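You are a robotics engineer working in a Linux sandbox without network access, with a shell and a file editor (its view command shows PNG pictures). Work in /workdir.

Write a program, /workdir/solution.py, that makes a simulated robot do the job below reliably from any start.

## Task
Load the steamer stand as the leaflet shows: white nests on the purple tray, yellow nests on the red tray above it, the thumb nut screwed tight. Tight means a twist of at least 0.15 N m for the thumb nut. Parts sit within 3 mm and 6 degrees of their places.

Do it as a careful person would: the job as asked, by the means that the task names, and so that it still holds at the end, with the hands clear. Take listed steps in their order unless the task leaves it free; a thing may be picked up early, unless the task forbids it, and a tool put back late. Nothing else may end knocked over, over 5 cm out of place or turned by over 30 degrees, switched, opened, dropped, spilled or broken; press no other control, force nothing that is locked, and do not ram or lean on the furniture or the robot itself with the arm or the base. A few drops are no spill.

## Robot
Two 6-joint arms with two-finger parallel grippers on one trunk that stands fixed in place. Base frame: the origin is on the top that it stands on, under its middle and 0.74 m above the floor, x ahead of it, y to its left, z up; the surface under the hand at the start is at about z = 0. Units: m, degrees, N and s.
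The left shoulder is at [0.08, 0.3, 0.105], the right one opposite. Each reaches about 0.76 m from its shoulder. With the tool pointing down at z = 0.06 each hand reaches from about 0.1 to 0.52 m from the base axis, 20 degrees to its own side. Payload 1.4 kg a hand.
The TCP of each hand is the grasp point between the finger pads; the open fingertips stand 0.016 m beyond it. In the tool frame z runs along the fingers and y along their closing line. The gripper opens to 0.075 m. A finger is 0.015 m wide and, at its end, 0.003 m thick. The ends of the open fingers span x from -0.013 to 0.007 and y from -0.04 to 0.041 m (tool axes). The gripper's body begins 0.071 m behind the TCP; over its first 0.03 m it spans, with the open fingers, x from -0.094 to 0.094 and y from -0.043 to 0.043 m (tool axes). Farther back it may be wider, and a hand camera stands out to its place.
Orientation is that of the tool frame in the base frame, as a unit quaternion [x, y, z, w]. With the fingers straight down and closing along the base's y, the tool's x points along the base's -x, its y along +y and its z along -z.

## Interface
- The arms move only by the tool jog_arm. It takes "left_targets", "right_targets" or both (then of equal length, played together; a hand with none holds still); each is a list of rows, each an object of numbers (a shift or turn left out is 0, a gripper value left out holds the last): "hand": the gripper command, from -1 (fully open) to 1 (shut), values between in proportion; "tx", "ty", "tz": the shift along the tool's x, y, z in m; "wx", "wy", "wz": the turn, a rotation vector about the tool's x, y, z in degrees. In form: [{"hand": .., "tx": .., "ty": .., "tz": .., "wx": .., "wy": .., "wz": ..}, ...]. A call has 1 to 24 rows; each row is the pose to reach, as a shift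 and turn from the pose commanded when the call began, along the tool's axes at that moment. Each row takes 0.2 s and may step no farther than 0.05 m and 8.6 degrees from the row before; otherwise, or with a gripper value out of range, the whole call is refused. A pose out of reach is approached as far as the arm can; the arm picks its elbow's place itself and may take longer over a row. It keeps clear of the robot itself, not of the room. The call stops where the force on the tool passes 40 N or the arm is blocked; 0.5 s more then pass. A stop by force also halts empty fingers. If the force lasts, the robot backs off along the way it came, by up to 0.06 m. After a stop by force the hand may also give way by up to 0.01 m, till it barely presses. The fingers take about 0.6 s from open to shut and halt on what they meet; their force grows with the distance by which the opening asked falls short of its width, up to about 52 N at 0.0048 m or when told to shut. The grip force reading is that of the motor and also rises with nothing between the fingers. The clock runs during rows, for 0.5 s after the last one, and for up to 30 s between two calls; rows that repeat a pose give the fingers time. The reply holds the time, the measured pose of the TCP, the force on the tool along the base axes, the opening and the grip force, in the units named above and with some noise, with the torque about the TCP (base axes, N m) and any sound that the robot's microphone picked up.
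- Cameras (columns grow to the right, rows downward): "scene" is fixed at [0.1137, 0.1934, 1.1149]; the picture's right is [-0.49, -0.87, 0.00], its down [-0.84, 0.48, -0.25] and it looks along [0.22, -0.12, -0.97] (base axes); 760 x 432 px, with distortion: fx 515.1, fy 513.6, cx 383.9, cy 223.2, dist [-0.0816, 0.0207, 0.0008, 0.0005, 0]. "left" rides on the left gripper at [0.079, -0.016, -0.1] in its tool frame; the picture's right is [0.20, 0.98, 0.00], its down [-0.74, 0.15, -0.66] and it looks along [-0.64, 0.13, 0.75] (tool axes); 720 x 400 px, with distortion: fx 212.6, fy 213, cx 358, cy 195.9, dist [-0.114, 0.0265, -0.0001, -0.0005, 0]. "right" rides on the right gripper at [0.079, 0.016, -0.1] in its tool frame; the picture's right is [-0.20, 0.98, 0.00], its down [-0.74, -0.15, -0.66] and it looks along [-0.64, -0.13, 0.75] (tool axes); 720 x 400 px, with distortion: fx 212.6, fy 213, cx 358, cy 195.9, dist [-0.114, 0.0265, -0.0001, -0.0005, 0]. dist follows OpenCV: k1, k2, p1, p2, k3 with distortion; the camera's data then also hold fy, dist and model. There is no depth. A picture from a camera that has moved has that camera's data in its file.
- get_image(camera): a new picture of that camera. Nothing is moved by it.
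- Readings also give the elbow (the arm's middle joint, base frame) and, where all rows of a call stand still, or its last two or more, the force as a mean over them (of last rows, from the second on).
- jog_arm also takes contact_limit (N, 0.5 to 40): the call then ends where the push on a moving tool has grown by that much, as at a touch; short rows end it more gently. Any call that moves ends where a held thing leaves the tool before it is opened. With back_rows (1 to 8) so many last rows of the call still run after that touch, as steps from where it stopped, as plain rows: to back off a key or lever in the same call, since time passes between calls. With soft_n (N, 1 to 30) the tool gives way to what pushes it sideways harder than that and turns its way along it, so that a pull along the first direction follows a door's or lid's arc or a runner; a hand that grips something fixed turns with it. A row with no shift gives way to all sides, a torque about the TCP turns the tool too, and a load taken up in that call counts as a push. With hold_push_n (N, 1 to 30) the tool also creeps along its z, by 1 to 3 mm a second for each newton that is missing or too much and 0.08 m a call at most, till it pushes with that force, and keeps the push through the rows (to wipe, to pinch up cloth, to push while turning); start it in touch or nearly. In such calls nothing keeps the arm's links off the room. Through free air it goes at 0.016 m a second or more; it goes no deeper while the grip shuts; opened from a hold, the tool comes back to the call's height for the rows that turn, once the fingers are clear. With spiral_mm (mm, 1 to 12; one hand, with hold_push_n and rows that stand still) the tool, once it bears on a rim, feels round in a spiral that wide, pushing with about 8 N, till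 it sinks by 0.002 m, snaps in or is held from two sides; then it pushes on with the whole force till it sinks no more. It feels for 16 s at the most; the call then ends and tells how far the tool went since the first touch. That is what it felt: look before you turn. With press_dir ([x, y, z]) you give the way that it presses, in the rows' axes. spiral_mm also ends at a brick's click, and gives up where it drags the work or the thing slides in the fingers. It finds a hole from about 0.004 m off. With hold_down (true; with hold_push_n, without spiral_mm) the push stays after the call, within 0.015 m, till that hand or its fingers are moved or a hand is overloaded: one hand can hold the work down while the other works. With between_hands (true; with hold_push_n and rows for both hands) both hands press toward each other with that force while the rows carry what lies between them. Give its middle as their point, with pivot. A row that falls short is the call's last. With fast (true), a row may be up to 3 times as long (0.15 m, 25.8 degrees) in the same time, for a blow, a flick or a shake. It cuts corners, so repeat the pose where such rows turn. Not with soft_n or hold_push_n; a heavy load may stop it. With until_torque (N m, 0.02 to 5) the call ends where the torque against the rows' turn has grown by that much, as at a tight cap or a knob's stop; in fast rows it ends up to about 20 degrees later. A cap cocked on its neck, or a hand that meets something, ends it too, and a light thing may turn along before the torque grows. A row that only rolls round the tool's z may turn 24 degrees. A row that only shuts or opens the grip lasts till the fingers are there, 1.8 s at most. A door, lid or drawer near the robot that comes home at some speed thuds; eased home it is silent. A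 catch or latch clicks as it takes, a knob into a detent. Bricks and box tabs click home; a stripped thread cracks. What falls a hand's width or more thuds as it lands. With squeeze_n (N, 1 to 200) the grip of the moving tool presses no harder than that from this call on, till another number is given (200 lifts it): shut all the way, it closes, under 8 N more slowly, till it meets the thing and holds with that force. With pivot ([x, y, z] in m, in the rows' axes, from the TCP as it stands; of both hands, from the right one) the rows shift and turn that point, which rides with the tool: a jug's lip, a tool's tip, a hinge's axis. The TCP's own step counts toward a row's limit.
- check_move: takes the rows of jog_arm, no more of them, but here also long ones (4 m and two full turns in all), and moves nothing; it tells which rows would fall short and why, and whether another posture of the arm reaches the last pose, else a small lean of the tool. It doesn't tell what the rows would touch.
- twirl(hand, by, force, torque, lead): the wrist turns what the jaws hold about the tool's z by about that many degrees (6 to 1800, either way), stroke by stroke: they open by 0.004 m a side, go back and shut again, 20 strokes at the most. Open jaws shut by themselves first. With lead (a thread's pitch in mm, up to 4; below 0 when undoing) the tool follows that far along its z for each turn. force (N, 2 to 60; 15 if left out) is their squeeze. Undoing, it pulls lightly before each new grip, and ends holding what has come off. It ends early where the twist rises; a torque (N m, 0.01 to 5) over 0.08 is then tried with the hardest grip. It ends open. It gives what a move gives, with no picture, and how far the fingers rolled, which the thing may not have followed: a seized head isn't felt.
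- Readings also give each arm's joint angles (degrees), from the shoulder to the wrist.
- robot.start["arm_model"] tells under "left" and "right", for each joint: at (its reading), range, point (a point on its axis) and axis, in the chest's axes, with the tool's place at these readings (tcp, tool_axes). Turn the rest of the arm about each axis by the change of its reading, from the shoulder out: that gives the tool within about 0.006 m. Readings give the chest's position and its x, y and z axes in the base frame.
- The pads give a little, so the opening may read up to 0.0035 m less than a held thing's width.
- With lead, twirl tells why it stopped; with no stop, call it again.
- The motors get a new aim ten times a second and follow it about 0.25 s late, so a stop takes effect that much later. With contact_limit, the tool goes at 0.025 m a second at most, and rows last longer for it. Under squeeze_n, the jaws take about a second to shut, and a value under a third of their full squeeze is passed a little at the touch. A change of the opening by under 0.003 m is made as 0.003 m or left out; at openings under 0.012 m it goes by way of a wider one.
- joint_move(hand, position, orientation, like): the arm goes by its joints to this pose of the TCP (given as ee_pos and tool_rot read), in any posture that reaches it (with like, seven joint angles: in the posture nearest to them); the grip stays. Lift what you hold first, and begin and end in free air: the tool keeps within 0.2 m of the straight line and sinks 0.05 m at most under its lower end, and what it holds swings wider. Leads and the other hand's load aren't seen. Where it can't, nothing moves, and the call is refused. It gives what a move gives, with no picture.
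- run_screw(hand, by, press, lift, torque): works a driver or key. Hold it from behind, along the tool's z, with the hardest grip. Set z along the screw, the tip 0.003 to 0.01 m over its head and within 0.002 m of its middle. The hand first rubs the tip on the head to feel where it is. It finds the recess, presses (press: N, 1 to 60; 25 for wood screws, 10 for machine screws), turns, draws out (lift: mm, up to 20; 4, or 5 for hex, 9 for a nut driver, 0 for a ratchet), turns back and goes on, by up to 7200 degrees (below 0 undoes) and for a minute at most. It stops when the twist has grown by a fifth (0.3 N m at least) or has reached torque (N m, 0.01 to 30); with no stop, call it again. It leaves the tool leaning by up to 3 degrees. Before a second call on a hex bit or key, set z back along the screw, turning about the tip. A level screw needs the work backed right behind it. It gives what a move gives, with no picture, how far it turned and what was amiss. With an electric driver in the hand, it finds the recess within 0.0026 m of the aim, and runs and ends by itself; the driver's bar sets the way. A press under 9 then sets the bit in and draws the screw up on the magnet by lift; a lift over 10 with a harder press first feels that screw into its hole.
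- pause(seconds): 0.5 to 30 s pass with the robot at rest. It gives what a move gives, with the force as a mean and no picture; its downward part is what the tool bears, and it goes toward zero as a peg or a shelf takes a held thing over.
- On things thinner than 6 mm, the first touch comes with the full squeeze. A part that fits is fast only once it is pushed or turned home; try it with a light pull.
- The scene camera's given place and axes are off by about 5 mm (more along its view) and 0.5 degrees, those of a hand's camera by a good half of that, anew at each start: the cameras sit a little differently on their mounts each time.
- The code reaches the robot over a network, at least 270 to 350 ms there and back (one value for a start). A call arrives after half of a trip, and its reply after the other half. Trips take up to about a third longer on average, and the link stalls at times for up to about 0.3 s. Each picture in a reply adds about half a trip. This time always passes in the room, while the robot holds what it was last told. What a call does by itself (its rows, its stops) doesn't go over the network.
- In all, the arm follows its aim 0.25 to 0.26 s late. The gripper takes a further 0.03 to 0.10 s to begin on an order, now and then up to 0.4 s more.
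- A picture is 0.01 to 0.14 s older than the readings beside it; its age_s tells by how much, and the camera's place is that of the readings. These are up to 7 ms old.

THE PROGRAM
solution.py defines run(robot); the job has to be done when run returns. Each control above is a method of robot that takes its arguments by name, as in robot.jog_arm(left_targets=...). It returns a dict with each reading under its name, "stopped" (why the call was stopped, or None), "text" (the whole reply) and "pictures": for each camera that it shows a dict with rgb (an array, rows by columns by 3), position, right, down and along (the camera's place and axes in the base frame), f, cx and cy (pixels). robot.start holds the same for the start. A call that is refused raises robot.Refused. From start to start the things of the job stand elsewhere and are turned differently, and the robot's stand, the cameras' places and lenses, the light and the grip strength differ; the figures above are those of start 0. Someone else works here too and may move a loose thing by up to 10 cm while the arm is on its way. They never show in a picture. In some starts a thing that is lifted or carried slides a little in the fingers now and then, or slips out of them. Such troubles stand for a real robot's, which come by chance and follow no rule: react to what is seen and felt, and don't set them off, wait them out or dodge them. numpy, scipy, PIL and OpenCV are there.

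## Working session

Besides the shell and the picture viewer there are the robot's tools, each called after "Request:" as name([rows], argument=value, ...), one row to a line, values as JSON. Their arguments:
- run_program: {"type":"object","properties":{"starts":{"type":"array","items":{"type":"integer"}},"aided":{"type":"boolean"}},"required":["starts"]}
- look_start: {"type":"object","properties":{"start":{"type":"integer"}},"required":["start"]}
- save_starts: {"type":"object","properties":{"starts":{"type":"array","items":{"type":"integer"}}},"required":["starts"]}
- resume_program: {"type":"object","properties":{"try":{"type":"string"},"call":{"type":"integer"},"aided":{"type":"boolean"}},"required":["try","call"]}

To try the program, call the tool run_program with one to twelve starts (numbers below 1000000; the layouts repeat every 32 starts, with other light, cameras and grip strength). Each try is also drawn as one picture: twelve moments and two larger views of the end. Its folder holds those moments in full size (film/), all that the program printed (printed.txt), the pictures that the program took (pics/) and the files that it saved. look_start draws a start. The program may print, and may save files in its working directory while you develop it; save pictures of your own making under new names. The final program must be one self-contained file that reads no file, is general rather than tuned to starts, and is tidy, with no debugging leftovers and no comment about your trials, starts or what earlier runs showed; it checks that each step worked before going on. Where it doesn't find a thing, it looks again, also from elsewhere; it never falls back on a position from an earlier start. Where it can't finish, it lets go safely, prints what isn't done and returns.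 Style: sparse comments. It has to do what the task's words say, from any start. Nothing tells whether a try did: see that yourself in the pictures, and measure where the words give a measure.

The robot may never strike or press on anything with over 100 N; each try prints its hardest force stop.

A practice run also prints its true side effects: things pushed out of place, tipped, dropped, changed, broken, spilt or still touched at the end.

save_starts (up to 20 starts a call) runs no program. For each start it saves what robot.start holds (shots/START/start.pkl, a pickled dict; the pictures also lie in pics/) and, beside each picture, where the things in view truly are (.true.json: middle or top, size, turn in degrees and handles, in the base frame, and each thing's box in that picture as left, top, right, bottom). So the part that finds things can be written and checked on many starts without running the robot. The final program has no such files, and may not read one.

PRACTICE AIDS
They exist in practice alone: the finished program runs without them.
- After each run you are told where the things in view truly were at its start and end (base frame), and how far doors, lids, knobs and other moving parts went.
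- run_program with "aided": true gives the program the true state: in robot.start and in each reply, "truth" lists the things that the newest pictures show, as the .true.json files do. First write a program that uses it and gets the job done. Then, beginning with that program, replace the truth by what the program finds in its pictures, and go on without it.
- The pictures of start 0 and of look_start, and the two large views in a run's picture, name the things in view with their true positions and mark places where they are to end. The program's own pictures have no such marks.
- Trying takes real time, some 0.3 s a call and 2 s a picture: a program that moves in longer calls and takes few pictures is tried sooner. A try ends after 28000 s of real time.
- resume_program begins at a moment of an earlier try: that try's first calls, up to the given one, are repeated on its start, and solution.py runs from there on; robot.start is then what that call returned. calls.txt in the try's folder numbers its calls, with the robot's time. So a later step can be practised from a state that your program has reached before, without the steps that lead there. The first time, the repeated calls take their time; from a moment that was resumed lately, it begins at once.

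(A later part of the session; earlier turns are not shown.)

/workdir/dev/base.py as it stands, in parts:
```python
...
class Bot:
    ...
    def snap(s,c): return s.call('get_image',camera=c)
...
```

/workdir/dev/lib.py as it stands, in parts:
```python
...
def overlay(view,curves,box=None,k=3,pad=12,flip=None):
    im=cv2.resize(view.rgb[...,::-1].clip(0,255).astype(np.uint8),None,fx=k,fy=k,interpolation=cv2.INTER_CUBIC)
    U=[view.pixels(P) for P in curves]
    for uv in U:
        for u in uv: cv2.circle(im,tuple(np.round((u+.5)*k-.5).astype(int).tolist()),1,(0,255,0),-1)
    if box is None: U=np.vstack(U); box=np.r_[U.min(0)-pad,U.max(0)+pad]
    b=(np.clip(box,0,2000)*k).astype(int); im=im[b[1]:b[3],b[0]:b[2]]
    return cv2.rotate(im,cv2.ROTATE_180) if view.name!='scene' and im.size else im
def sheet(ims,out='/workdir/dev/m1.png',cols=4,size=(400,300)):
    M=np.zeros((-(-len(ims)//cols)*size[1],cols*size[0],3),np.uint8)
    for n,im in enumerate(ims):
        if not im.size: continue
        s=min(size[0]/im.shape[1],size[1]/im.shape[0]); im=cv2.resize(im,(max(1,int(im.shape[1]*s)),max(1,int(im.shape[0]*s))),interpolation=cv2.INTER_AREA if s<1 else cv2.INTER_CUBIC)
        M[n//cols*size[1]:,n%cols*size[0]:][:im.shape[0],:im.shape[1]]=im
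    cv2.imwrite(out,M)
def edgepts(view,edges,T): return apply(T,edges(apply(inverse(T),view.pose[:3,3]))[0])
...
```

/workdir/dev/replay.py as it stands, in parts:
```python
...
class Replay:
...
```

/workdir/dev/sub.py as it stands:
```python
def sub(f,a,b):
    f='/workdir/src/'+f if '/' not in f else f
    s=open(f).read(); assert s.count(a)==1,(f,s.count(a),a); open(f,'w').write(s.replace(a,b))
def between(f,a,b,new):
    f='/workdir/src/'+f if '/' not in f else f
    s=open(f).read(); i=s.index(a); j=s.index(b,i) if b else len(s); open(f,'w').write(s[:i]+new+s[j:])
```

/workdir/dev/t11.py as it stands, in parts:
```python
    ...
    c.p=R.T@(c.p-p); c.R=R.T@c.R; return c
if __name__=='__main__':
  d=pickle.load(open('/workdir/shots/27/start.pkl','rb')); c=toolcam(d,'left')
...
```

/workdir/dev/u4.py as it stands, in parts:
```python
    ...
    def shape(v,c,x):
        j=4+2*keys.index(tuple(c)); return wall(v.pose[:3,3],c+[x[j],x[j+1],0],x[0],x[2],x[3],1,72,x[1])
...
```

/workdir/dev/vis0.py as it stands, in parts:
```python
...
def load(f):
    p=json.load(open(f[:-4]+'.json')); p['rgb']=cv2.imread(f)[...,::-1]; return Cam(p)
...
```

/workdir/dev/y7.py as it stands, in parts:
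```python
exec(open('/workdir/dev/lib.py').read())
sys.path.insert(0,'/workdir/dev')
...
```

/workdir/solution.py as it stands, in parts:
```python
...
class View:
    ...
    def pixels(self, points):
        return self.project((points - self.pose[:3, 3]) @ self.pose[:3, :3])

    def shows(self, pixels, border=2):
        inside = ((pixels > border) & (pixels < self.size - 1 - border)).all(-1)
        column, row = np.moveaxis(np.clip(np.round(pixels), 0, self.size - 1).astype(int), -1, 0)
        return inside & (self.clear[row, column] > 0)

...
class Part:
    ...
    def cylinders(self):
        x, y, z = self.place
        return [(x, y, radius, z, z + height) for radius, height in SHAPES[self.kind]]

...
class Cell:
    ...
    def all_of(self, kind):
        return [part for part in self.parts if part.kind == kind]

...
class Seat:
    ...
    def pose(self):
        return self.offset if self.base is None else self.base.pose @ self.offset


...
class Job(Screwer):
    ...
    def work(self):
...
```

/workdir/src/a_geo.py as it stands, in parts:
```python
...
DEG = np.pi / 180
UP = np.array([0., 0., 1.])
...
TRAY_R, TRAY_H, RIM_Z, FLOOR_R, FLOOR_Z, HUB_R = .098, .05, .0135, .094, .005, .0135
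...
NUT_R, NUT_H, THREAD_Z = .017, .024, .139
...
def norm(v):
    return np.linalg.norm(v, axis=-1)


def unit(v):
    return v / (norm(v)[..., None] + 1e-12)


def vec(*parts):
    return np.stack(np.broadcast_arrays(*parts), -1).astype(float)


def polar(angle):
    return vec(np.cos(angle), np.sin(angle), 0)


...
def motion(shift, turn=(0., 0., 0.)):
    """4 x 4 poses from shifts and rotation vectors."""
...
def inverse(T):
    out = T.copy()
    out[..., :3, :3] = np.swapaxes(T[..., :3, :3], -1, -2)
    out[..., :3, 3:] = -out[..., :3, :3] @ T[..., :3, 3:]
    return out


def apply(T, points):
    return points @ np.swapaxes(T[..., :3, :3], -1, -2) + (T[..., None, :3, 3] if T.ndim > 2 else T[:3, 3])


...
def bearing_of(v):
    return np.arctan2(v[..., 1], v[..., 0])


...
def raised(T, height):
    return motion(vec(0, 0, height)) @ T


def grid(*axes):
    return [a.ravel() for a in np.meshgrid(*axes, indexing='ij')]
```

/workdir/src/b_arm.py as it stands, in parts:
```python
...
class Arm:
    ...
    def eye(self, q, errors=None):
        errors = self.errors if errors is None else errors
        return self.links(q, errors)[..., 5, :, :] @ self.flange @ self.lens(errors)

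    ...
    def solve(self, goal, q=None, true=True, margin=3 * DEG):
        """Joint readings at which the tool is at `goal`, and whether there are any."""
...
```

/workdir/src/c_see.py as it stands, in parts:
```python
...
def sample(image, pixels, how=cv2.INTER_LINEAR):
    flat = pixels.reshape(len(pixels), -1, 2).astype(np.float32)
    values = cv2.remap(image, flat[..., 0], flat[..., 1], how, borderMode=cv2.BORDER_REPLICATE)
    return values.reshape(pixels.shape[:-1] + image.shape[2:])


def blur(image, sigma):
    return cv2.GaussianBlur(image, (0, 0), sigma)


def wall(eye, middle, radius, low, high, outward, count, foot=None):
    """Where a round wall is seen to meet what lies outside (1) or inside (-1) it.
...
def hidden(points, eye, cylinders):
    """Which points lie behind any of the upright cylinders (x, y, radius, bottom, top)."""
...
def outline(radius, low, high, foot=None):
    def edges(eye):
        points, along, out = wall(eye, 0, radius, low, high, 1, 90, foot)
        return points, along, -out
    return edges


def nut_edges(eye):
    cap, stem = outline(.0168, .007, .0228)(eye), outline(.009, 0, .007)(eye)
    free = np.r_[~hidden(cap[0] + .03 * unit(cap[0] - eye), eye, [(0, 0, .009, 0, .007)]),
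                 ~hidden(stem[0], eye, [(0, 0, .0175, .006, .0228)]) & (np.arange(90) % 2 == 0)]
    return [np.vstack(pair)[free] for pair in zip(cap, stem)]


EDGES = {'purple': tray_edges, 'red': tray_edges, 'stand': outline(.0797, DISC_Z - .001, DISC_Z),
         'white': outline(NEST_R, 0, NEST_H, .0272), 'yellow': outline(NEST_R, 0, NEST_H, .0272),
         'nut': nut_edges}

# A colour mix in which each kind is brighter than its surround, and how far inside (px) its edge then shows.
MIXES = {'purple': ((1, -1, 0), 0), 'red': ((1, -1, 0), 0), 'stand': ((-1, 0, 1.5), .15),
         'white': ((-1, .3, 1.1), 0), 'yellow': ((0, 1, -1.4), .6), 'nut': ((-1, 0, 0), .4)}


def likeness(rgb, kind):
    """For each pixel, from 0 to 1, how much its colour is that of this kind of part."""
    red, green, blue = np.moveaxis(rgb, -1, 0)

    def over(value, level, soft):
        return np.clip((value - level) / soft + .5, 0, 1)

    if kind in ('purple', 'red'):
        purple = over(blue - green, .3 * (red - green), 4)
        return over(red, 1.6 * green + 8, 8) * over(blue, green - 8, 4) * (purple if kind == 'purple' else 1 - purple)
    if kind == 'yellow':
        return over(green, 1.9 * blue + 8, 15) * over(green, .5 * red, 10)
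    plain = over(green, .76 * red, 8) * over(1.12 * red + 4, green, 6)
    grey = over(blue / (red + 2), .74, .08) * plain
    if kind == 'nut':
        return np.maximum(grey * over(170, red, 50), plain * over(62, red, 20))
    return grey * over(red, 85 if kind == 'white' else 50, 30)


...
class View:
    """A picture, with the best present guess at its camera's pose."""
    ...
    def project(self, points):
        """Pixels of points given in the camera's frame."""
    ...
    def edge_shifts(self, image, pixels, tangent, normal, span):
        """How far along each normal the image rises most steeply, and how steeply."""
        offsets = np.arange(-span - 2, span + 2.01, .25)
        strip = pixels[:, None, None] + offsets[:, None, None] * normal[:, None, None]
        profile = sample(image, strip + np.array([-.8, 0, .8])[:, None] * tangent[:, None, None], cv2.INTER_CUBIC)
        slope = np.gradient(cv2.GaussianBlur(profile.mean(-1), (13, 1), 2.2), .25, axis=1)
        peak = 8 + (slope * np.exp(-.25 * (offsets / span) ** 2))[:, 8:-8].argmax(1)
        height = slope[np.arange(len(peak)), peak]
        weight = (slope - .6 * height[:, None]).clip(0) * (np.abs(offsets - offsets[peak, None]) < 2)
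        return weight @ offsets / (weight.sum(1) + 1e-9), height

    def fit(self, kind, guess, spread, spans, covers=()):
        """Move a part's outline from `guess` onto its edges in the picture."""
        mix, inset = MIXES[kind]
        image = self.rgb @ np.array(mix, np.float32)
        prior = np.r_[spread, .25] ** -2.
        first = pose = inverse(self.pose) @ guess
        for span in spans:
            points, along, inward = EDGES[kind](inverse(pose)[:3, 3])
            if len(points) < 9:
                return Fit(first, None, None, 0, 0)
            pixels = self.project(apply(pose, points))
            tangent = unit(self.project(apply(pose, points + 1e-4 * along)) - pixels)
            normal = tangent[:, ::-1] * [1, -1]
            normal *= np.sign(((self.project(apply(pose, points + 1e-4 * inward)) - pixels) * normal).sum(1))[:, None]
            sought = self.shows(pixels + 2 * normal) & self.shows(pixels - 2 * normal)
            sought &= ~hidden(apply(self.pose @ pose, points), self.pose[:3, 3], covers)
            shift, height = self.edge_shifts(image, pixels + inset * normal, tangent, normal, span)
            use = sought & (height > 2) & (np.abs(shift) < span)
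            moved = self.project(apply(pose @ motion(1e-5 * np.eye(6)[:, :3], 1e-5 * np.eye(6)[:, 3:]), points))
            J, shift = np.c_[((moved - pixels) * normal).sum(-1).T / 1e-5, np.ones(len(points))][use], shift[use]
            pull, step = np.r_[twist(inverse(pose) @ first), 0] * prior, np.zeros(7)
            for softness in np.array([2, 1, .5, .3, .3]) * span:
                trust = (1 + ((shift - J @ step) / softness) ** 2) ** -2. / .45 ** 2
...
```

View /workdir/dev/m1.png

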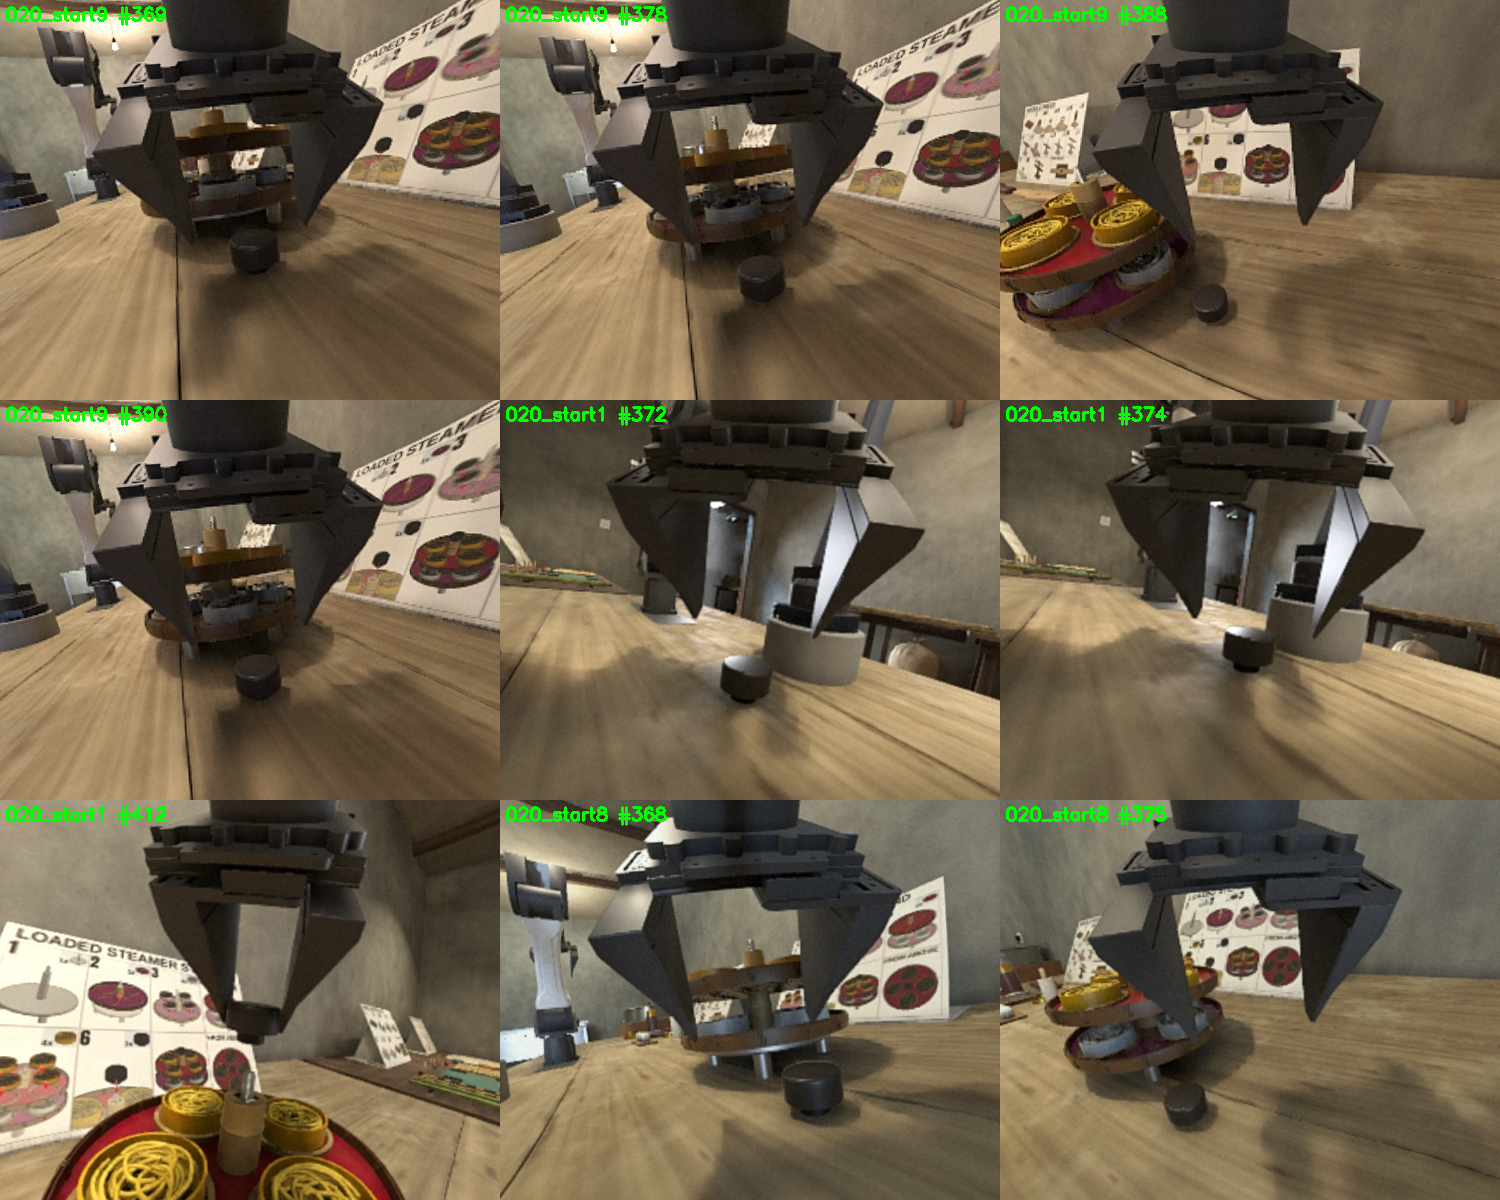

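```bash
cd /workdir && cat > dev/z1.py <<'E'
# collect nut views (table, in hand, on stud) with a reference pose from the truth
import sys; sys.path.insert(0,'/workdir/dev')
from replay import *
import os
def collect(run):
    ns={'__name__':'sol'}
    exec(compile(open(f'/workdir/runs/{run}/solution.py').read(),'sol','exec'),ns)
    ns['checkpoint']=lambda *a:None
    job=ns['Job'](ns['Spy'](Replay(run,10**6))); out=[]
    look=job.look
    def mylook(name):
        v=look(name)
        t=ns['true_of']('nut',np.zeros(3))
        if name!='scene' and t and job.ready:
            top=job.top(); tt=ns['true_of'](top.kind,top.place)
            if tt:
                off=(top.place-tt['centre'])*[1,1,0]
                P=np.array(t['centre'])+off-[0,0,.012]
                if ns['norm'](P-v.pose[:3,3])<.3 and v.shows(v.pixels(P+[0,0,.015]),25):
                    part=ns['Part']('nut',ns['upright'](P)); mine=job.all_of('nut')
                    cov=[c for o in job.parts if o.kind!='nut' for c in o.cylinders() if c[4]>P[2]+.008]
                    d=dict(v.__dict__); d['rgb']=d['rgb'].clip(0,255).astype(np.uint8)
                    held=job.arms[name].load is not None and job.arms[name].load.kind=='nut'
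                    out.append((run,len(ns['DEV']['log']),d,part.pose,cov,'held' if held else 'stud' if P[2]>.1 else 'table',mine[0].pose if mine else None))
        return v
    job.look=mylook
    try: job.work()
    except Done: pass
    print(run,len(ns['DEV']['log']),len(out),flush=True)
    pickle.dump(out,open(f'/workdir/dev/nut_{run}.pkl','wb'))
for r in sys.argv[1:]: collect(r)
E
(OMP_NUM_THREADS=1 timeout 570 python dev/z1.py 020_start9 020_start2 020_start7 020_start10 > /tmp/a.txt 2>&1 &) ; OMP_NUM_THREADS=1 timeout 570 python dev/z1.py 020_start1 020_start8 020_start6 020_start15; cat /tmp/a.txt
```

```text
the thumb nut is not to be seen
the thumb nut is not to be seen
the red tray is not to be seen
020_start1 589 60
the thumb nut is not to be seen
020_start8 548 36
the right arm stopped: stopped in row 6 (right hand): the held thing left the tool; the commanded pose is now the measured one
the yellow nest has slipped out of the hand
the right arm stopped: right hand out of reach, approached as far as the arm can
the right arm stopped: right hand out of reach, approached as far as the arm can
the right arm stopped: right hand out of reach, approached as far as the arm can
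020_start6 583 53
020_start15 553 32
the thumb nut is not to be seen
the thumb nut is not to be seen
the thumb nut is not to be seen
the thumb nut is not to be seen
the thumb nut is not to be seen
the thumb nut is not to be seen
the thumb nut is not to be seen
020_start9 635 76
020_start2 555 39
020_start7 495 29
the right arm stopped: right hand out of reach, approached as far as the arm can
the right arm stopped: right hand out of reach, approached as far as the arm can
the right arm refused: replayed
the right arm refused: replayed
the right arm stopped: right hand out of reach, approached as far as the arm can
the right arm stopped: right hand out of reach, approached as far as the arm can
the right arm stopped: right hand out of reach, approached as far as the arm can
the right arm stopped: right hand out of reach, approached as far as the arm can
020_start10 387 3
```

```bash
cd /workdir && cat > dev/z2.py <<'E'
exec(open('/workdir/dev/lib.py').read())
def nutviews(state=None):
    for f in sorted(glob.glob('/workdir/dev/nut_*.pkl')):
        for run,n,d,pose,cov,st,mine in pickle.load(open(f,'rb')):
            if state and st!=state: continue
            v=View.__new__(View); v.__dict__=dict(d); v.rgb=v.rgb.astype(np.float32)
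            yield run[9:]+'#%d'%n,v,pose,cov,st,mine
def label(im,t):
    im=cv2.resize(im,(250,250),interpolation=cv2.INTER_CUBIC) if im.size else np.zeros((250,250,3),np.uint8)
    return cv2.putText(im.copy(),t,(3,14),0,.45,(0,255,255),1)
def crop(v,pose,curves,gamma=True):
    c=v.pixels(pose[:3,3]+.012*UP); r=.032*v.focal[0]/norm(pose[:3,3]-v.pose[:3,3])
    w=View.__new__(View); w.__dict__=dict(v.__dict__); w.rgb=255*(v.rgb/255)**.6 if gamma else v.rgb
    return overlay(w,curves,np.r_[c-r,c+r],k=4)
if __name__=='__main__':
    L=list(nutviews(sys.argv[1])); print(len(L))
    ims=[label(crop(v,p,[]),n) for n,v,p,cov,st,mine in L[::int(sys.argv[2])][:42]]
    sheet(ims,cols=7,size=(250,250))
E
python dev/z2.py table 3
```

```text
128
```

View /workdir/dev/m1.png

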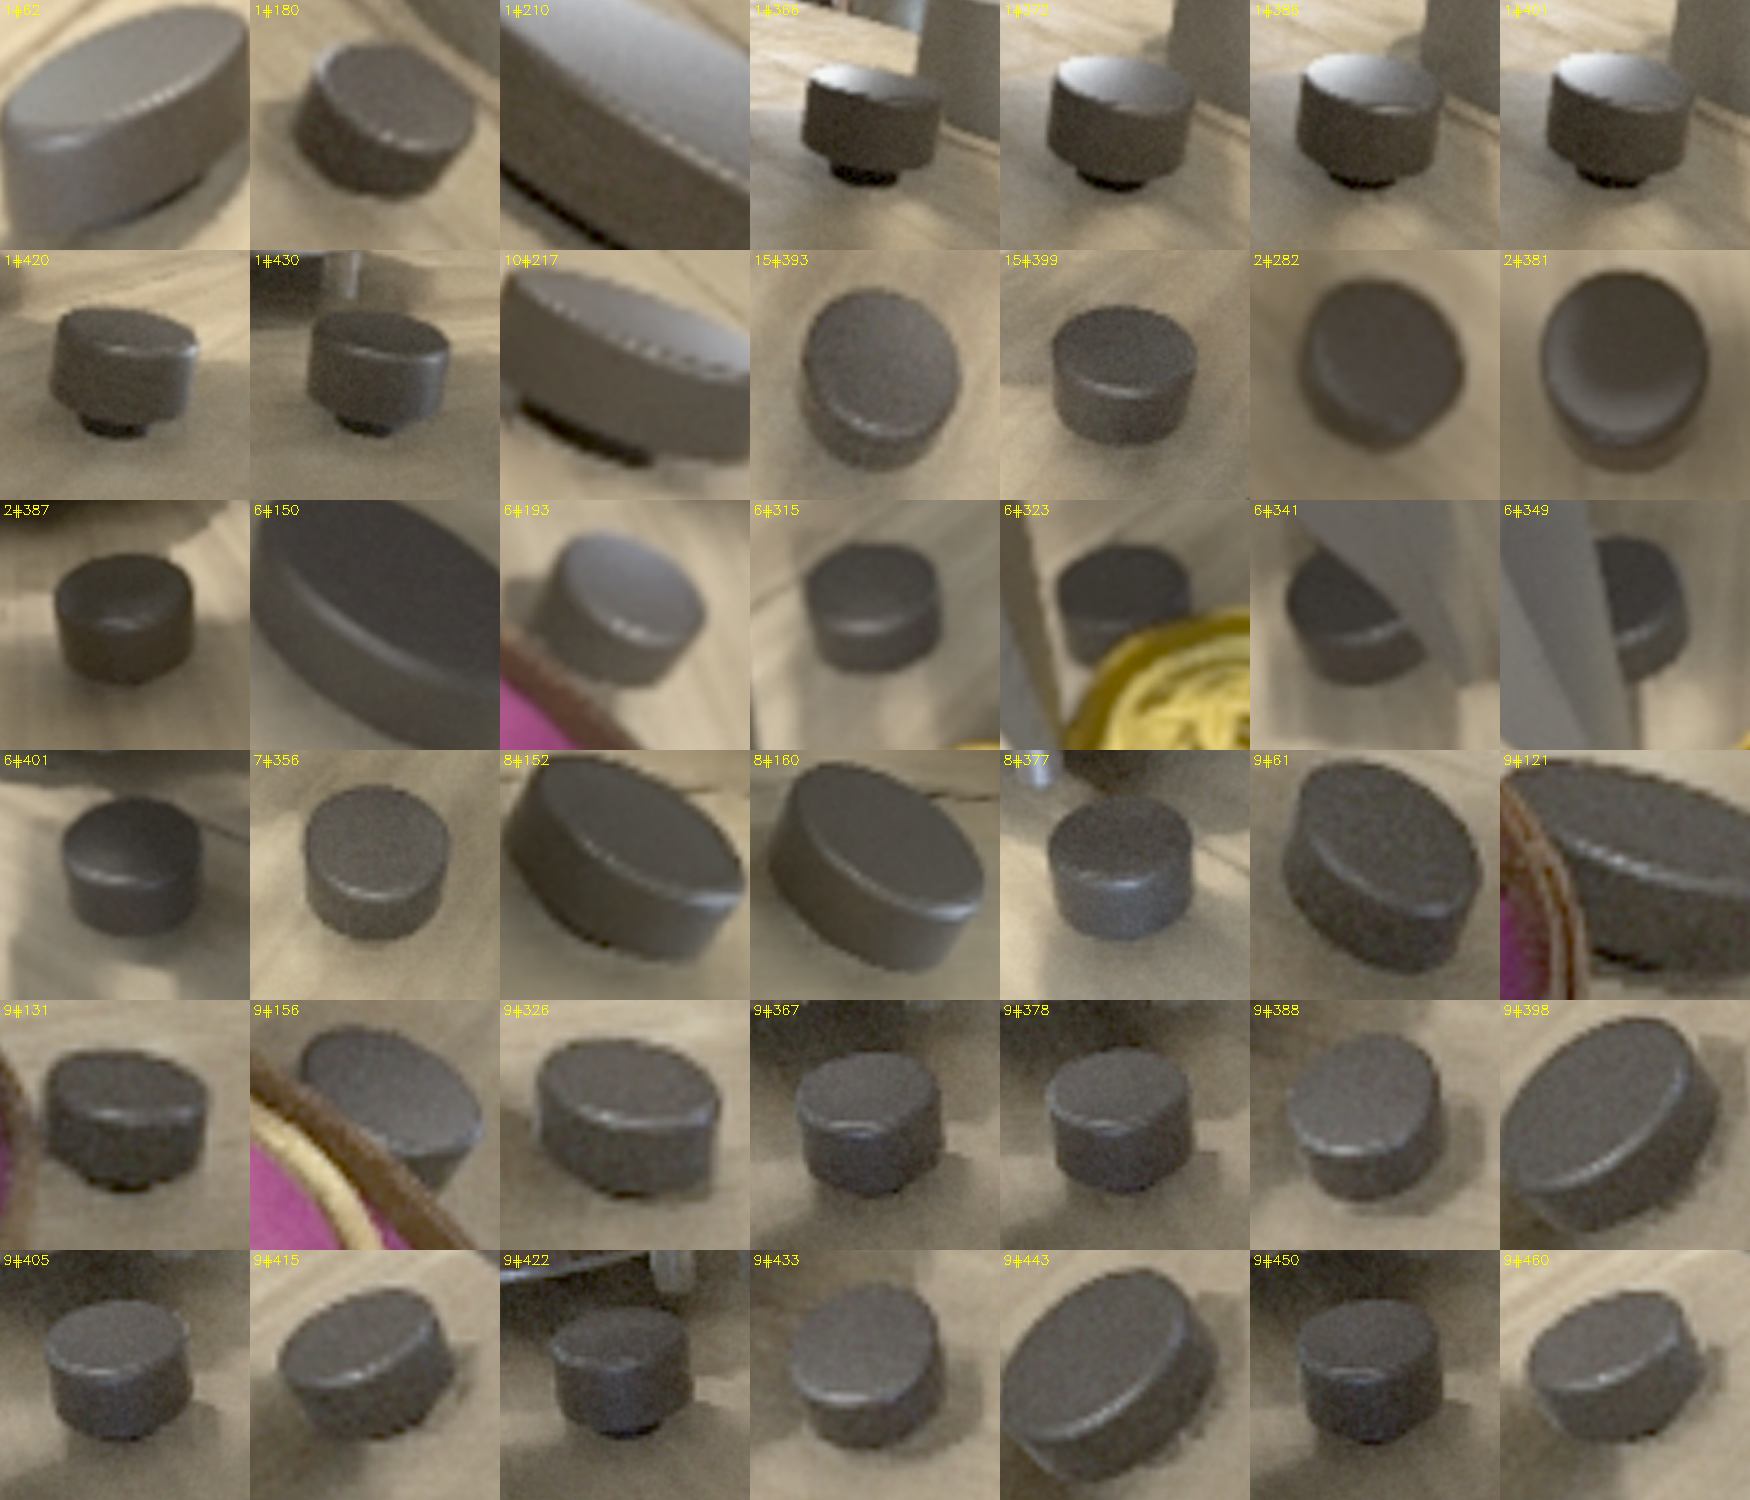

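```bash
cd /workdir && cp -r src src_020 && cat > /tmp/e1.py <<'E'
exec(open('/workdir/dev/sub.py').read())
between('c_see.py','def nut_edges(eye):','EDGES = {','''def nut_edges(eye):
    cap, stem = outline(.0168, .007, .0228)(eye), outline(.009, 0, .007)(eye)
    angles, heights = grid(bearing_of(eye) + np.array([-1, 1]) * np.arccos(min(1, NUT_R / norm(eye[:2]))),
                           np.linspace(.009, .021, 1 + int(14 * norm(unit(eye)[:2]) ** 2)))
    flanks = NUT_R * polar(angles) + heights[:, None] * UP, 0 * polar(angles) + UP, -polar(angles)
    free = np.r_[~hidden(cap[0] + .03 * unit(cap[0] - eye), eye, [(0, 0, .009, 0, .007)]), heights > 0,
                 ~hidden(stem[0], eye, [(0, 0, .0175, .006, .0228)]) & (np.arange(90) % 2 == 0)]
    return [np.vstack(parts)[free] for parts in zip(cap, flanks, stem)]


''')
E
cat dev/sub.py; python /tmp/e1.py; grep -n "def nut_edges" -A 12 src/c_see.py
cat > dev/z3.py <<'E'
exec(open('/workdir/dev/z2.py').read().split("if __name__")[0])
def bench(state,spans=(4,3,2,2),off=.002,show=False):
    rng=np.random.default_rng(0); R=[]; ims=[]
    for n,v,p,cov,st,mine in nutviews(state):
        if state=='table' and norm(v.pixels(p[:3,3])-v.middle)>230: continue
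        g=motion(off*polar(rng.uniform(0,7)))@p
        sp=np.array([.015,.015,.003,.7*DEG,.7*DEG,.001]) if state=='table' else np.array([.003,.003,.003,4*DEG,4*DEG,.001]) if state=='held' else np.array([.0007,.0007,.003,DEG,DEG,.001])
        if state=='stud': g=raised(p,rng.uniform(-.002,.002))
        f=v.fit('nut',g,sp,spans,cov if state=='table' else ())
        if f.sought<30: continue
        d=(v.pose@f.pose-p)[:3,3]
        # error across the line of sight and along it
        s=unit(p[:3,3]-v.pose[:3,3]); R.append((f.found/f.sought,norm(d-s*(d@s))*1e3,d@s*1e3))
        ims.append((R[-1][0],label(crop(v,p,[edgepts(v,EDGES['nut'],v.pose@f.pose)]),'%s %d/%d %.1f %.1f'%(n,f.found,f.sought,*R[-1][1:]))))
    R=np.array(R); print(state,len(R),'share',np.percentile(R[:,0],[0,5,25,50,75]),'across',np.percentile(R[:,1],[50,90,100]),'along',np.percentile(R[:,2],[0,10,50,90,100]))
    if show: sheet([i for _,i in sorted(ims,key=lambda x:x[0])[:28]],cols=7,size=(250,250))
if __name__=='__main__':
    for st in ('table','held','stud'): bench(st,off=.002 if st=='table' else .001,show=st==sys.argv[1])
E
python dev/z3.py none
```

```text
def sub(f,a,b):
    f='/workdir/src/'+f if '/' not in f else f
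    s=open(f).read(); assert s.count(a)==1,(f,s.count(a),a); open(f,'w').write(s.replace(a,b))
def between(f,a,b,new):
    f='/workdir/src/'+f if '/' not in f else f
    s=open(f).read(); i=s.index(a); j=s.index(b,i) if b else len(s); open(f,'w').write(s[:i]+new+s[j:])
66:def nut_edges(eye):
67-    cap, stem = outline(.0168, .007, .0228)(eye), outline(.009, 0, .007)(eye)
68-    angles, heights = grid(bearing_of(eye) + np.array([-1, 1]) * np.arccos(min(1, NUT_R / norm(eye[:2]))),
69-                           np.linspace(.009, .021, 1 + int(14 * norm(unit(eye)[:2]) ** 2)))
70-    flanks = NUT_R * polar(angles) + heights[:, None] * UP, 0 * polar(angles) + UP, -polar(angles)
71-    free = np.r_[~hidden(cap[0] + .03 * unit(cap[0] - eye), eye, [(0, 0, .009, 0, .007)]), heights > 0,
72-                 ~hidden(stem[0], eye, [(0, 0, .0175, .006, .0228)]) & (np.arange(90) % 2 == 0)]
73-    return [np.vstack(parts)[free] for parts in zip(cap, flanks, stem)]
74-
75-
76-EDGES = {'purple': tray_edges, 'red': tray_edges, 'stand': outline(.0797, DISC_Z - .001, DISC_Z),
77-         'white': outline(NEST_R, 0, NEST_H, .0272), 'yellow': outline(NEST_R, 0, NEST_H, .0272),
78-         'nut': nut_edges}
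table 114 share [0.36 0.52 0.7  0.89 0.97] across [1.   2.06 2.85] along [-7.41 -0.82  1.4   2.43  4.97]
held 46 share [0.56 0.59 0.72 0.85 0.91] across [1.02 1.75 2.21] along [-5.13 -2.4   0.78  1.93  5.49]
stud 154 share [0.57 0.67 0.77 0.86 0.9 ] across [0.69 1.12 1.74] along [0.08 0.39 0.83 1.34 2.29]
```

```bash
cd /workdir && cat > /tmp/e1.py <<'E'
exec(open('/workdir/dev/sub.py').read())
sub('c_see.py','''        slope = np.gradient(cv2.GaussianBlur(profile.mean(-1), (13, 1), 2.2), .25, axis=1)
''','''        slope = np.gradient(cv2.GaussianBlur(profile.mean(2), (13, 1), 2.2), .25, axis=1)
        if slope.ndim > 2:
            slope = norm(np.maximum(slope, -BACK * slope))
''')
sub('c_see.py','''WOOD = ''','''BACK = 1
WOOD = ''')
E
python /tmp/e1.py; cat > /tmp/t.py <<'E'
exec(open('/workdir/dev/z3.py').read().split("if __name__")[0])
V=list(nutviews())
def nutviews(state): return [x for x in V if x[4]==state]
for mix,BACK,inset in ((((-1,0),(0,0),(0,0)),1,.4),(((-1,-1.5),(0,0),(0,1.5)),1,.4),(((-1,-1.5),(0,0),(0,1.5)),.6,.4),(((-.6,-2),(0,0),(0,2.3)),.6,.4),(((-1,-1.5),(0,0),(0,1.5)),.6,.1)):
    MIXES['nut']=(mix,inset); print(mix,BACK,inset)
    for st in ('table','held','stud'): bench(st,off=.002 if st=='table' else .001)
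E
python /tmp/t.py
```

```text
Traceback (most recent call last):
  File "/tmp/t.py", line 1, in <module>
    exec(open('/workdir/dev/z3.py').read().split("if __name__")[0])
    ~~~~^^^^^^^^^^^^^^^^^^^^^^^^^^^^^^^^^^^^^^^^^^^^^^^^^^^^^^^^^^^
  File "<string>", line 1
    exec(open('/workdir/dev/z2.py').read().split("
                                                 ^
SyntaxError: unterminated string literal (detected at line 1)
```

```bash
cd /workdir && sed -i '1s/.*/exec(open("\/workdir\/dev\/z2.py").read().split("if __"+"name")[0])/' dev/z3.py && python /tmp/t.py
```

```text
((-1, 0), (0, 0), (0, 0)) 1 0.4
table 114 share [0.58 0.67 0.83 0.89 0.97] across [0.89 2.03 2.85] along [-2.27 -0.55  0.81  2.24  3.98]
held 46 share [0.64 0.67 0.76 0.85 0.91] across [1.08 1.49 2.21] along [-6.62 -3.45  0.12  1.67  2.93]
stud 154 share [0.59 0.73 0.8  0.87 0.91] across [0.67 1.12 1.79] along [0.07 0.38 0.8  1.26 2.24]
((-1, -1.5), (0, 0), (0, 1.5)) 1 0.4
table 114 share [0.7  0.73 0.87 0.92 0.97] across [0.89 2.01 2.82] along [-1.63 -0.54  1.05  2.33  3.97]
held 46 share [0.66 0.67 0.79 0.87 0.94] across [1.08 1.48 2.05] along [-6.5  -4.09  0.23  1.52  3.02]
stud 154 share [0.62 0.78 0.85 0.9  0.93] across [0.69 1.15 1.79] along [-0.06  0.36  0.79  1.17  2.23]
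((-1, -1.5), (0, 0), (0, 1.5)) 0.6 0.4
table 114 share [0.68 0.73 0.87 0.93 0.98] across [0.88 2.01 2.82] along [-1.63 -0.59  1.16  2.36  3.97]
held 46 share [0.63 0.68 0.77 0.87 0.94] across [1.07 1.48 2.05] along [-6.5  -4.26  0.23  1.54  3.02]
stud 154 share [0.62 0.78 0.85 0.9  0.93] across [0.69 1.15 1.77] along [0.   0.38 0.8  1.17 2.23]
((-0.6, -2), (0, 0), (0, 2.3)) 0.6 0.4
table 114 share [0.65 0.69 0.82 0.92 0.97] across [0.94 2.01 2.93] along [-2.04 -0.54  1.    2.52  4.53]
held 46 share [0.62 0.68 0.78 0.87 0.92] across [1.05 1.71 2.55] along [-6.58 -5.28 -0.15  1.37  2.67]
stud 154 share [0.6  0.76 0.83 0.89 0.92] across [0.76 1.18 1.68] along [-0.06  0.33  0.79  1.16  2.22]
((-1, -1.5), (0, 0), (0, 1.5)) 0.6 0.1
table 114 share [0.32 0.72 0.87 0.93 0.97] across [0.92 2.04 2.82] along [-18.25   1.3    2.92   4.38   6.34]
held 46 share [0.64 0.66 0.78 0.88 0.95] across [1.04 1.49 2.03] along [-5.82 -3.11  1.23  2.67  4.23]
stud 154 share [0.61 0.77 0.85 0.9  0.93] across [0.69 1.15 1.8 ] along [0.33 0.76 1.22 1.68 2.77]
```

```bash
cd /workdir && cat > /tmp/e1.py <<'E'
exec(open('/workdir/dev/sub.py').read())
sub('c_see.py','''        if slope.ndim > 2:
            slope = norm(np.maximum(slope, -BACK * slope))
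''','''        if slope.ndim > 2:
            slope = norm(slope)
''')
sub('c_see.py','BACK = 1\n','')
between('c_see.py','# A colour mix in which','def likeness','''# A colour mix in which each kind is brighter than its surround, and how far inside (px) its edge then shows.
# The nut may be brighter or darker: it has two mixes, in which any step counts.
MIXES = {'purple': ((1, -1, 0), 0), 'red': ((1, -1, 0), 0), 'stand': ((-1, 0, 1.5), .15),
         'white': ((-1, .3, 1.1), 0), 'yellow': ((0, 1, -1.4), .6), 'nut': (((GAIN, 1.5*GAIN), (0, 0), (0, -1.5*GAIN)), .5)}


''')
sub('c_see.py','WOOD = ','GAIN = 1\nWOOD = ')
sub('c_see.py','''    def fit(self, kind, guess, spread, spans, covers=()):
''','''    def snap(self, kind, guess, reach=.024):
        """Shift a guess on its level to where the part's outline lies on the most edges."""
        image = blur(self.rgb @ np.array(MIXES[kind][0], np.float32), 1).reshape(*self.clear.shape, -1)
        points, along, inward = EDGES[kind](apply(inverse(guess), self.pose[:3, 3]))
        normal = self.across(inverse(self.pose) @ guess, points, along, inward)[2]
        shifts = vec(*grid(*[np.linspace(-reach, reach, 33)] * 2), 0)
        pixels = self.pixels(apply(guess, points) + shifts[:, None])
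        step = sample(image, pixels + 2 * normal) - sample(image, pixels - 2 * normal)
        rise = norm(step) if step.shape[-1] > 1 else step[..., 0]
        return motion(shifts[(np.tanh(rise / 20) * self.shows(pixels)).sum(1).argmax()]) @ guess

    def across(self, pose, points, along, inward):
        """Pixels, tangents and inward normals of an outline that has this pose in the camera's frame."""
        pixels = self.project(apply(pose, points))
        tangent, inner = (self.project(apply(pose, points + 1e-4 * way)) - pixels for way in (along, inward))
        normal = unit(tangent)[:, ::-1] * [1, -1]
        return pixels, unit(tangent), normal * np.sign((inner * normal).sum(1))[:, None]

    def fit(self, kind, guess, spread, spans, covers=()):
''')
between('c_see.py','''            pixels = self.project(apply(pose, points))
            tangent = unit(self''','            sought = self.shows(pixels + 2','''            pixels, tangent, normal = self.across(pose, points, along, inward)
''')
E
python /tmp/e1.py; cat > /tmp/t.py <<'E'
exec(open('/workdir/dev/z3.py').read().split("if __name__")[0])
V=list(nutviews())
def nutviews(state): return [x for x in V if x[4]==state]
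for G in (1,.7,.5):
    MIXES['nut']=(np.array(((1,1.5),(0,0),(0,-1.5)))*G,.5); print(G)
    for st in ('table','held','stud'): bench(st,off=.002 if st=='table' else .001)
    rng=np.random.default_rng(1); S=[];F=[]; t0=time.time()
    for n,v,p,cov,st,mine in nutviews('table'):
        if norm(v.pixels(p[:3,3])-v.middle)>200: continue
        sp=np.array([.015,.015,.003,.7*DEG,.7*DEG,.001])
        g=v.snap('nut',motion(.022*polar(rng.uniform(0,7)))@p); f=v.fit('nut',g,sp,(4,3,2,2),cov)
        if f.sought>30: S.append((norm((v.pose@f.pose-p)[:3,3])*1e3,f.found/f.sought))
        for k in range(2):
            g=v.snap('nut',motion(.075*polar(rng.uniform(0,7)))@p); f=v.fit('nut',g,sp,(4,3,2,2),cov)
            if f.sought>30 and f.found>27: F.append((f.found/f.sought,f.found,n))
    S=np.array(S); print(' snap err',np.percentile(S[:,0],[50,90,95,100]),'share',np.percentile(S[:,1],[0,5,25]),len(S),time.time()-t0); print(' false',[('%.2f'%a,b,c) for a,b,c in sorted(F)[::-1][:12]])
E
python /tmp/t.py
```

```text
1
table 114 share [0.69 0.72 0.87 0.92 0.97] across [0.89 2.02 2.8 ] along [-2.39 -1.24  0.34  1.68  3.19]
held 46 share [0.67 0.68 0.8  0.88 0.95] across [1.08 1.49 2.05] along [-7.11 -4.47 -0.16  1.23  2.63]
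stud 154 share [0.62 0.77 0.85 0.9  0.93] across [0.69 1.14 1.78] along [-0.13  0.23  0.65  1.02  2.05]
 snap err [1.46 2.56 2.95 3.74] share [0.69 0.72 0.87] 111 10.710820436477661
 false [('0.70', 73, '9#367'), ('0.70', 73, '9#367'), ('0.61', 65, '9#148'), ('0.60', 32, '6#313'), ('0.60', 62, '9#464'), ('0.59', 72, '1#401'), ('0.59', 34, '9#458'), ('0.59', 55, '9#422'), ('0.58', 46, '8#381'), ('0.58', 41, '9#415'), ('0.57', 54, '9#422'), ('0.57', 59, '9#405')]
0.7
table 114 share [0.69 0.72 0.87 0.92 0.97] across [0.89 2.02 2.79] along [-2.39 -1.21  0.33  1.68  3.19]
held 46 share [0.64 0.67 0.79 0.88 0.95] across [1.08 1.49 2.05] along [-7.11 -4.33 -0.16  1.23  2.63]
stud 154 share [0.62 0.78 0.85 0.9  0.93] across [0.69 1.14 1.78] along [-0.13  0.23  0.65  1.03  2.05]
 snap err [1.44 2.56 2.95 3.74] share [0.69 0.72 0.87] 111 11.163119077682495
 false [('0.69', 72, '9#367'), ('0.69', 72, '9#367'), ('0.60', 32, '6#313'), ('0.59', 61, '9#464'), ('0.59', 41, '9#392'), ('0.58', 31, '6#313'), ('0.58', 58, '6#317'), ('0.58', 29, '9#131'), ('0.57', 54, '9#422'), ('0.57', 54, '9#422'), ('0.57', 45, '8#381'), ('0.57', 54, '9#392')]
0.5
table 114 share [0.67 0.72 0.86 0.92 0.97] across [0.89 2.02 2.82] along [-2.39 -1.21  0.32  1.68  3.19]
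held 46 share [0.58 0.67 0.79 0.87 0.95] across [1.08 1.5  2.05] along [-7.11 -4.36 -0.23  1.11  2.63]
stud 154 share [0.62 0.77 0.84 0.9  0.93] across [0.69 1.14 1.78] along [-0.14  0.23  0.65  1.03  2.05]
 snap err [ 1.42  2.56  2.97 29.06] share [0.45 0.71 0.86] 111 11.338077783584595
 false [('0.60', 32, '6#313'), ('0.58', 31, '6#313'), ('0.58', 58, '6#317'), ('0.58', 60, '9#367'), ('0.58', 60, '9#367'), ('0.55', 32, '6#315'), ('0.54', 29, '6#341'), ('0.54', 30, '6#351'), ('0.54', 30, '6#347'), ('0.54', 38, '9#392'), ('0.53', 50, '9#422'), ('0.53', 55, '6#341')]
```

```bash
cd /workdir && cat > /tmp/e1.py <<'E'
exec(open('/workdir/dev/sub.py').read())
sub('c_see.py','''            slope = norm(slope)
''','''            slope = norm(slope)
            slope -= GAIN * np.percentile(slope, 20)
''')
sub('c_see.py','((GAIN, 1.5*GAIN), (0, 0), (0, -1.5*GAIN))','((1, 1.5), (0, 0), (0, -1.5))')
E
python /tmp/e1.py; sed -i 's/^for G in.*/for GAIN in (1,1.5,2,3):/; s/^    MIXES.*/    print(GAIN)/' /tmp/t.py; python /tmp/t.py
```

```text
1
table 114 share [0.69 0.72 0.86 0.91 0.97] across [0.89 2.02 2.83] along [-2.43 -1.26  0.33  1.7   3.2 ]
held 46 share [0.65 0.68 0.78 0.87 0.95] across [1.09 1.49 2.06] along [-7.11 -4.37 -0.16  1.18  2.65]
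stud 154 share [0.63 0.76 0.83 0.89 0.93] across [0.69 1.14 1.78] along [-0.12  0.23  0.65  1.04  2.04]
 snap err [1.4  2.56 2.94 3.75] share [0.68 0.72 0.86] 111 11.835145473480225
 false [('0.65', 68, '9#367'), ('0.64', 67, '9#367'), ('0.62', 33, '6#313'), ('0.56', 53, '9#422'), ('0.56', 58, '6#341'), ('0.56', 68, '1#401'), ('0.56', 30, '6#341'), ('0.55', 31, '6#351'), ('0.55', 31, '6#347'), ('0.55', 52, '9#422'), ('0.55', 32, '6#315'), ('0.54', 42, '8#381')]
1.5
table 114 share [0.67 0.71 0.85 0.91 0.97] across [0.89 2.02 2.8 ] along [-2.49 -1.27  0.33  1.7   3.19]
held 46 share [0.65 0.69 0.79 0.87 0.95] across [1.09 1.49 2.06] along [-7.13 -4.42 -0.16  1.18  2.62]
stud 154 share [0.62 0.75 0.82 0.89 0.93] across [0.7  1.14 1.78] along [-0.14  0.23  0.65  1.04  2.05]
 snap err [1.44 2.55 2.94 3.75] share [0.67 0.71 0.85] 111 12.296176671981812
 false [('0.59', 61, '9#367'), ('0.58', 61, '9#367'), ('0.58', 54, '9#422'), ('0.57', 30, '6#313'), ('0.56', 52, '9#422'), ('0.55', 32, '6#315'), ('0.54', 29, '6#341'), ('0.54', 30, '6#347'), ('0.52', 41, '8#381'), ('0.51', 28, '6#347'), ('0.50', 52, '6#341'), ('0.50', 52, '9#464')]
2
table 114 share [0.62 0.69 0.84 0.91 0.97] across [0.9  2.02 2.81] along [-2.5  -1.27  0.29  1.68  3.19]
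held 46 share [0.57 0.66 0.78 0.86 0.93] across [1.11 1.51 2.06] along [-7.14 -4.4  -0.37  1.07  2.61]
stud 154 share [0.59 0.74 0.81 0.88 0.92] across [0.7  1.14 1.77] along [-0.1   0.23  0.65  1.04  2.05]
 snap err [1.41 2.55 2.97 3.75] share [0.62 0.69 0.84] 111 12.33729076385498
 false [('0.71', 48, '9#407'), ('0.55', 32, '6#315'), ('0.55', 29, '6#313'), ('0.54', 29, '6#341'), ('0.51', 54, '9#367'), ('0.51', 28, '6#347'), ('0.50', 52, '6#341'), ('0.50', 28, '6#347'), ('0.50', 52, '9#367'), ('0.49', 46, '9#422'), ('0.49', 46, '9#369'), ('0.48', 30, '6#317')]
3
table 114 share [0.6  0.66 0.82 0.88 0.97] across [0.88 2.02 2.83] along [-2.54 -1.27  0.23  1.67  3.21]
held 46 share [0.59 0.64 0.77 0.86 0.93] across [1.1  1.54 2.05] along [-7.18 -4.47 -0.38  1.19  2.61]
stud 154 share [0.57 0.7  0.8  0.86 0.9 ] across [0.7  1.14 1.77] along [-0.12  0.23  0.65  1.02  2.06]
 snap err [1.39 2.59 2.93 3.77] share [0.6  0.66 0.82] 111 11.623954772949219
 false [('0.77', 44, '9#407'), ('0.54', 29, '6#341'), ('0.53', 31, '6#315'), ('0.52', 29, '6#347'), ('0.51', 41, '9#468'), ('0.48', 45, '9#369'), ('0.47', 37, '2#385'), ('0.46', 36, '9#123'), ('0.45', 35, '2#385'), ('0.45', 56, '1#405'), ('0.45', 51, '6#319'), ('0.45', 46, '6#341')]
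```

```bash
cd /workdir && cat > /tmp/e1.py <<'E'
exec(open('/workdir/dev/sub.py').read())
sub('c_see.py','GAIN * np.percentile','1.5 * np.percentile')
sub('c_see.py','GAIN = 1\n','')
E
python /tmp/e1.py; cat > dev/z4.py <<'E'
# collect every hand-camera fit of a run (with view), for offline tests
import sys; sys.path.insert(0,'/workdir/dev')
from replay import *
def collect(run):
    ns={'__name__':'sol'}
    exec(compile(open(f'/workdir/runs/{run}/solution.py').read(),'sol','exec'),ns)
    ns['checkpoint']=lambda *a:None
    job=ns['Job'](ns['Spy'](Replay(run,10**6))); out={}
    fit=ns['View'].fit
    def myfit(v,kind,guess,spread,spans,covers=()):
        f=fit(v,kind,guess,spread,spans,covers); n=len(ns['DEV']['log'])
        if n not in out:
            d=dict(v.__dict__); d['rgb']=cv2.imencode('.png',d['rgb'].clip(0,255).astype(np.uint8))[1]; d['clear']=cv2.imencode('.png',d['clear'])[1]; out[n]=(d,[],ns['DEV']['truth'].get('now'))
        out[n][1].append((kind,guess,spread,spans,list(covers),v.pose@f.pose,f.found,f.sought,sys._getframe(1).f_code.co_name,v.pose))
        return f
    ns['View'].fit=myfit
    try: job.work()
    except Done: pass
    print(run,len(ns['DEV']['log']),len(out),flush=True)
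    pickle.dump(out,open(f'/workdir/dev/fits_{run}.pkl','wb'))
for r in sys.argv[1:]: collect(r)
E
(OMP_NUM_THREADS=1 timeout 570 python dev/z4.py 020_start9 020_start2 020_start7 020_start10 020_start4 020_start5 > /tmp/a.txt 2>&1 &) ; OMP_NUM_THREADS=1 timeout 570 python dev/z4.py 020_start1 020_start8 020_start6 020_start15 020_start0 020_start21 | grep ^020; sleep 20; grep ^020 /tmp/a.txt; df -h /workdir | tail -1; du -sh runs
```

```text
020_start1 589 171
020_start8 548 146
020_start6 583 161
020_start15 553 152
020_start0 222 75
020_start21 213 59
020_start9 635 177
020_start2 555 146
020_start7 495 147
020_start10 387 118
020_start4 145 13
020_start5 180 56
/dev/vda        252G  6.0G   76G   8% /
2.9G	runs
```

```bash
cd /workdir && cat > dev/z5.py <<'E'
exec(open('/workdir/dev/lib.py').read())
def fitviews(pat='*'):
    for f in sorted(glob.glob(f'/workdir/dev/fits_{pat}.pkl')):
        for n,(d,fits,truth) in pickle.load(open(f,'rb')).items():
            v=View.__new__(View); v.__dict__=dict(d); v.rgb=cv2.imdecode(d['rgb'],1).astype(np.float32); v.clear=cv2.imdecode(d['clear'],0)
            yield f.split('fits_')[1][:-4]+'#%d'%n,v,fits,truth
def label(im,t,size=(250,250)):
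    im=cv2.resize(im,size,interpolation=cv2.INTER_CUBIC) if im.size else np.zeros(size[::-1]+(3,),np.uint8)
    return cv2.putText(im.copy(),t,(3,14),0,.45,(0,255,255),1)
E
cat > /tmp/t.py <<'E'
exec(open('/workdir/dev/z5.py').read())
rows={'purple':[],'red':[]}
for n,v,fits,tr in fitviews():
    if v.name=='scene': continue
    for kind,g,sp,spans,cov,pose,found,sought,who,vp in fits[-1:]:
        if kind not in rows or found<90 or found<.85*sought: continue
        v.pose=vp; P=inverse(vp)@pose; eye=inverse(P)[:3,3]
        pts,al,out=wall(eye,0,FLOOR_R,FLOOR_Z,RIM_Z,-1,90)
        px,tg,nm=v.across(P,pts,al,out)
        ok=v.shows(px+3*nm)&v.shows(px-3*nm)&~hidden(apply(pose,pts),vp[:3,3],cov)
        sh,h=v.edge_shifts(v.rgb@np.array([1,-1,0],np.float32),px,tg,nm,5)
        d=lambda w:((v.project(apply(P,pts+1e-4*w))-px)*nm).sum(1)/1e-4
        rows[kind].append(np.c_[sh,h,d(-out),d(UP+0*out),pts[:,2]>.01][ok&(h>3)])
for k,r in rows.items():
    r=np.vstack(r)
    for near in (0,1):
        a=r[r[:,4]==near]; J=np.c_[a[:,2:4],np.ones(len(a))]; x=np.zeros(3)
        for s in (3,2,1,.5,.5,.5):
            w=(1+((a[:,0]-J@x)/s)**2)**-2.; x=np.linalg.solve(J.T*w@J,J.T*w@a[:,0])
        e=a[:,0]-J@x; print(k,near,len(a),'dr,dz mm',x[:2]*1e3,'px',x[2],'within .7',(np.abs(e)<.7).mean(),np.percentile(np.abs(e),[50,75,90]),'h',np.median(a[:,1]))
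E
python /tmp/t.py
```

```text
purple 0 5799 dr,dz mm [-0.24 -0.11] px -0.339927366842896 within .7 0.7263321262286602 [0.28 0.81 4.53] h 16.174179077148438
purple 1 1575 dr,dz mm [-0.14 -1.12] px -0.3694093256579901 within .7 0.7085714285714285 [0.37 0.88 5.22] h 11.3416748046875
red 0 6475 dr,dz mm [-0.36 -0.07] px -0.4034141125115239 within .7 0.7237065637065637 [0.27 0.81 4.56] h 16.03699493408203
red 1 1064 dr,dz mm [ 0.2  -1.38] px 0.21513938293713394 within .7 0.7293233082706767 [0.32 0.8  5.07] h 15.73025894165039
```

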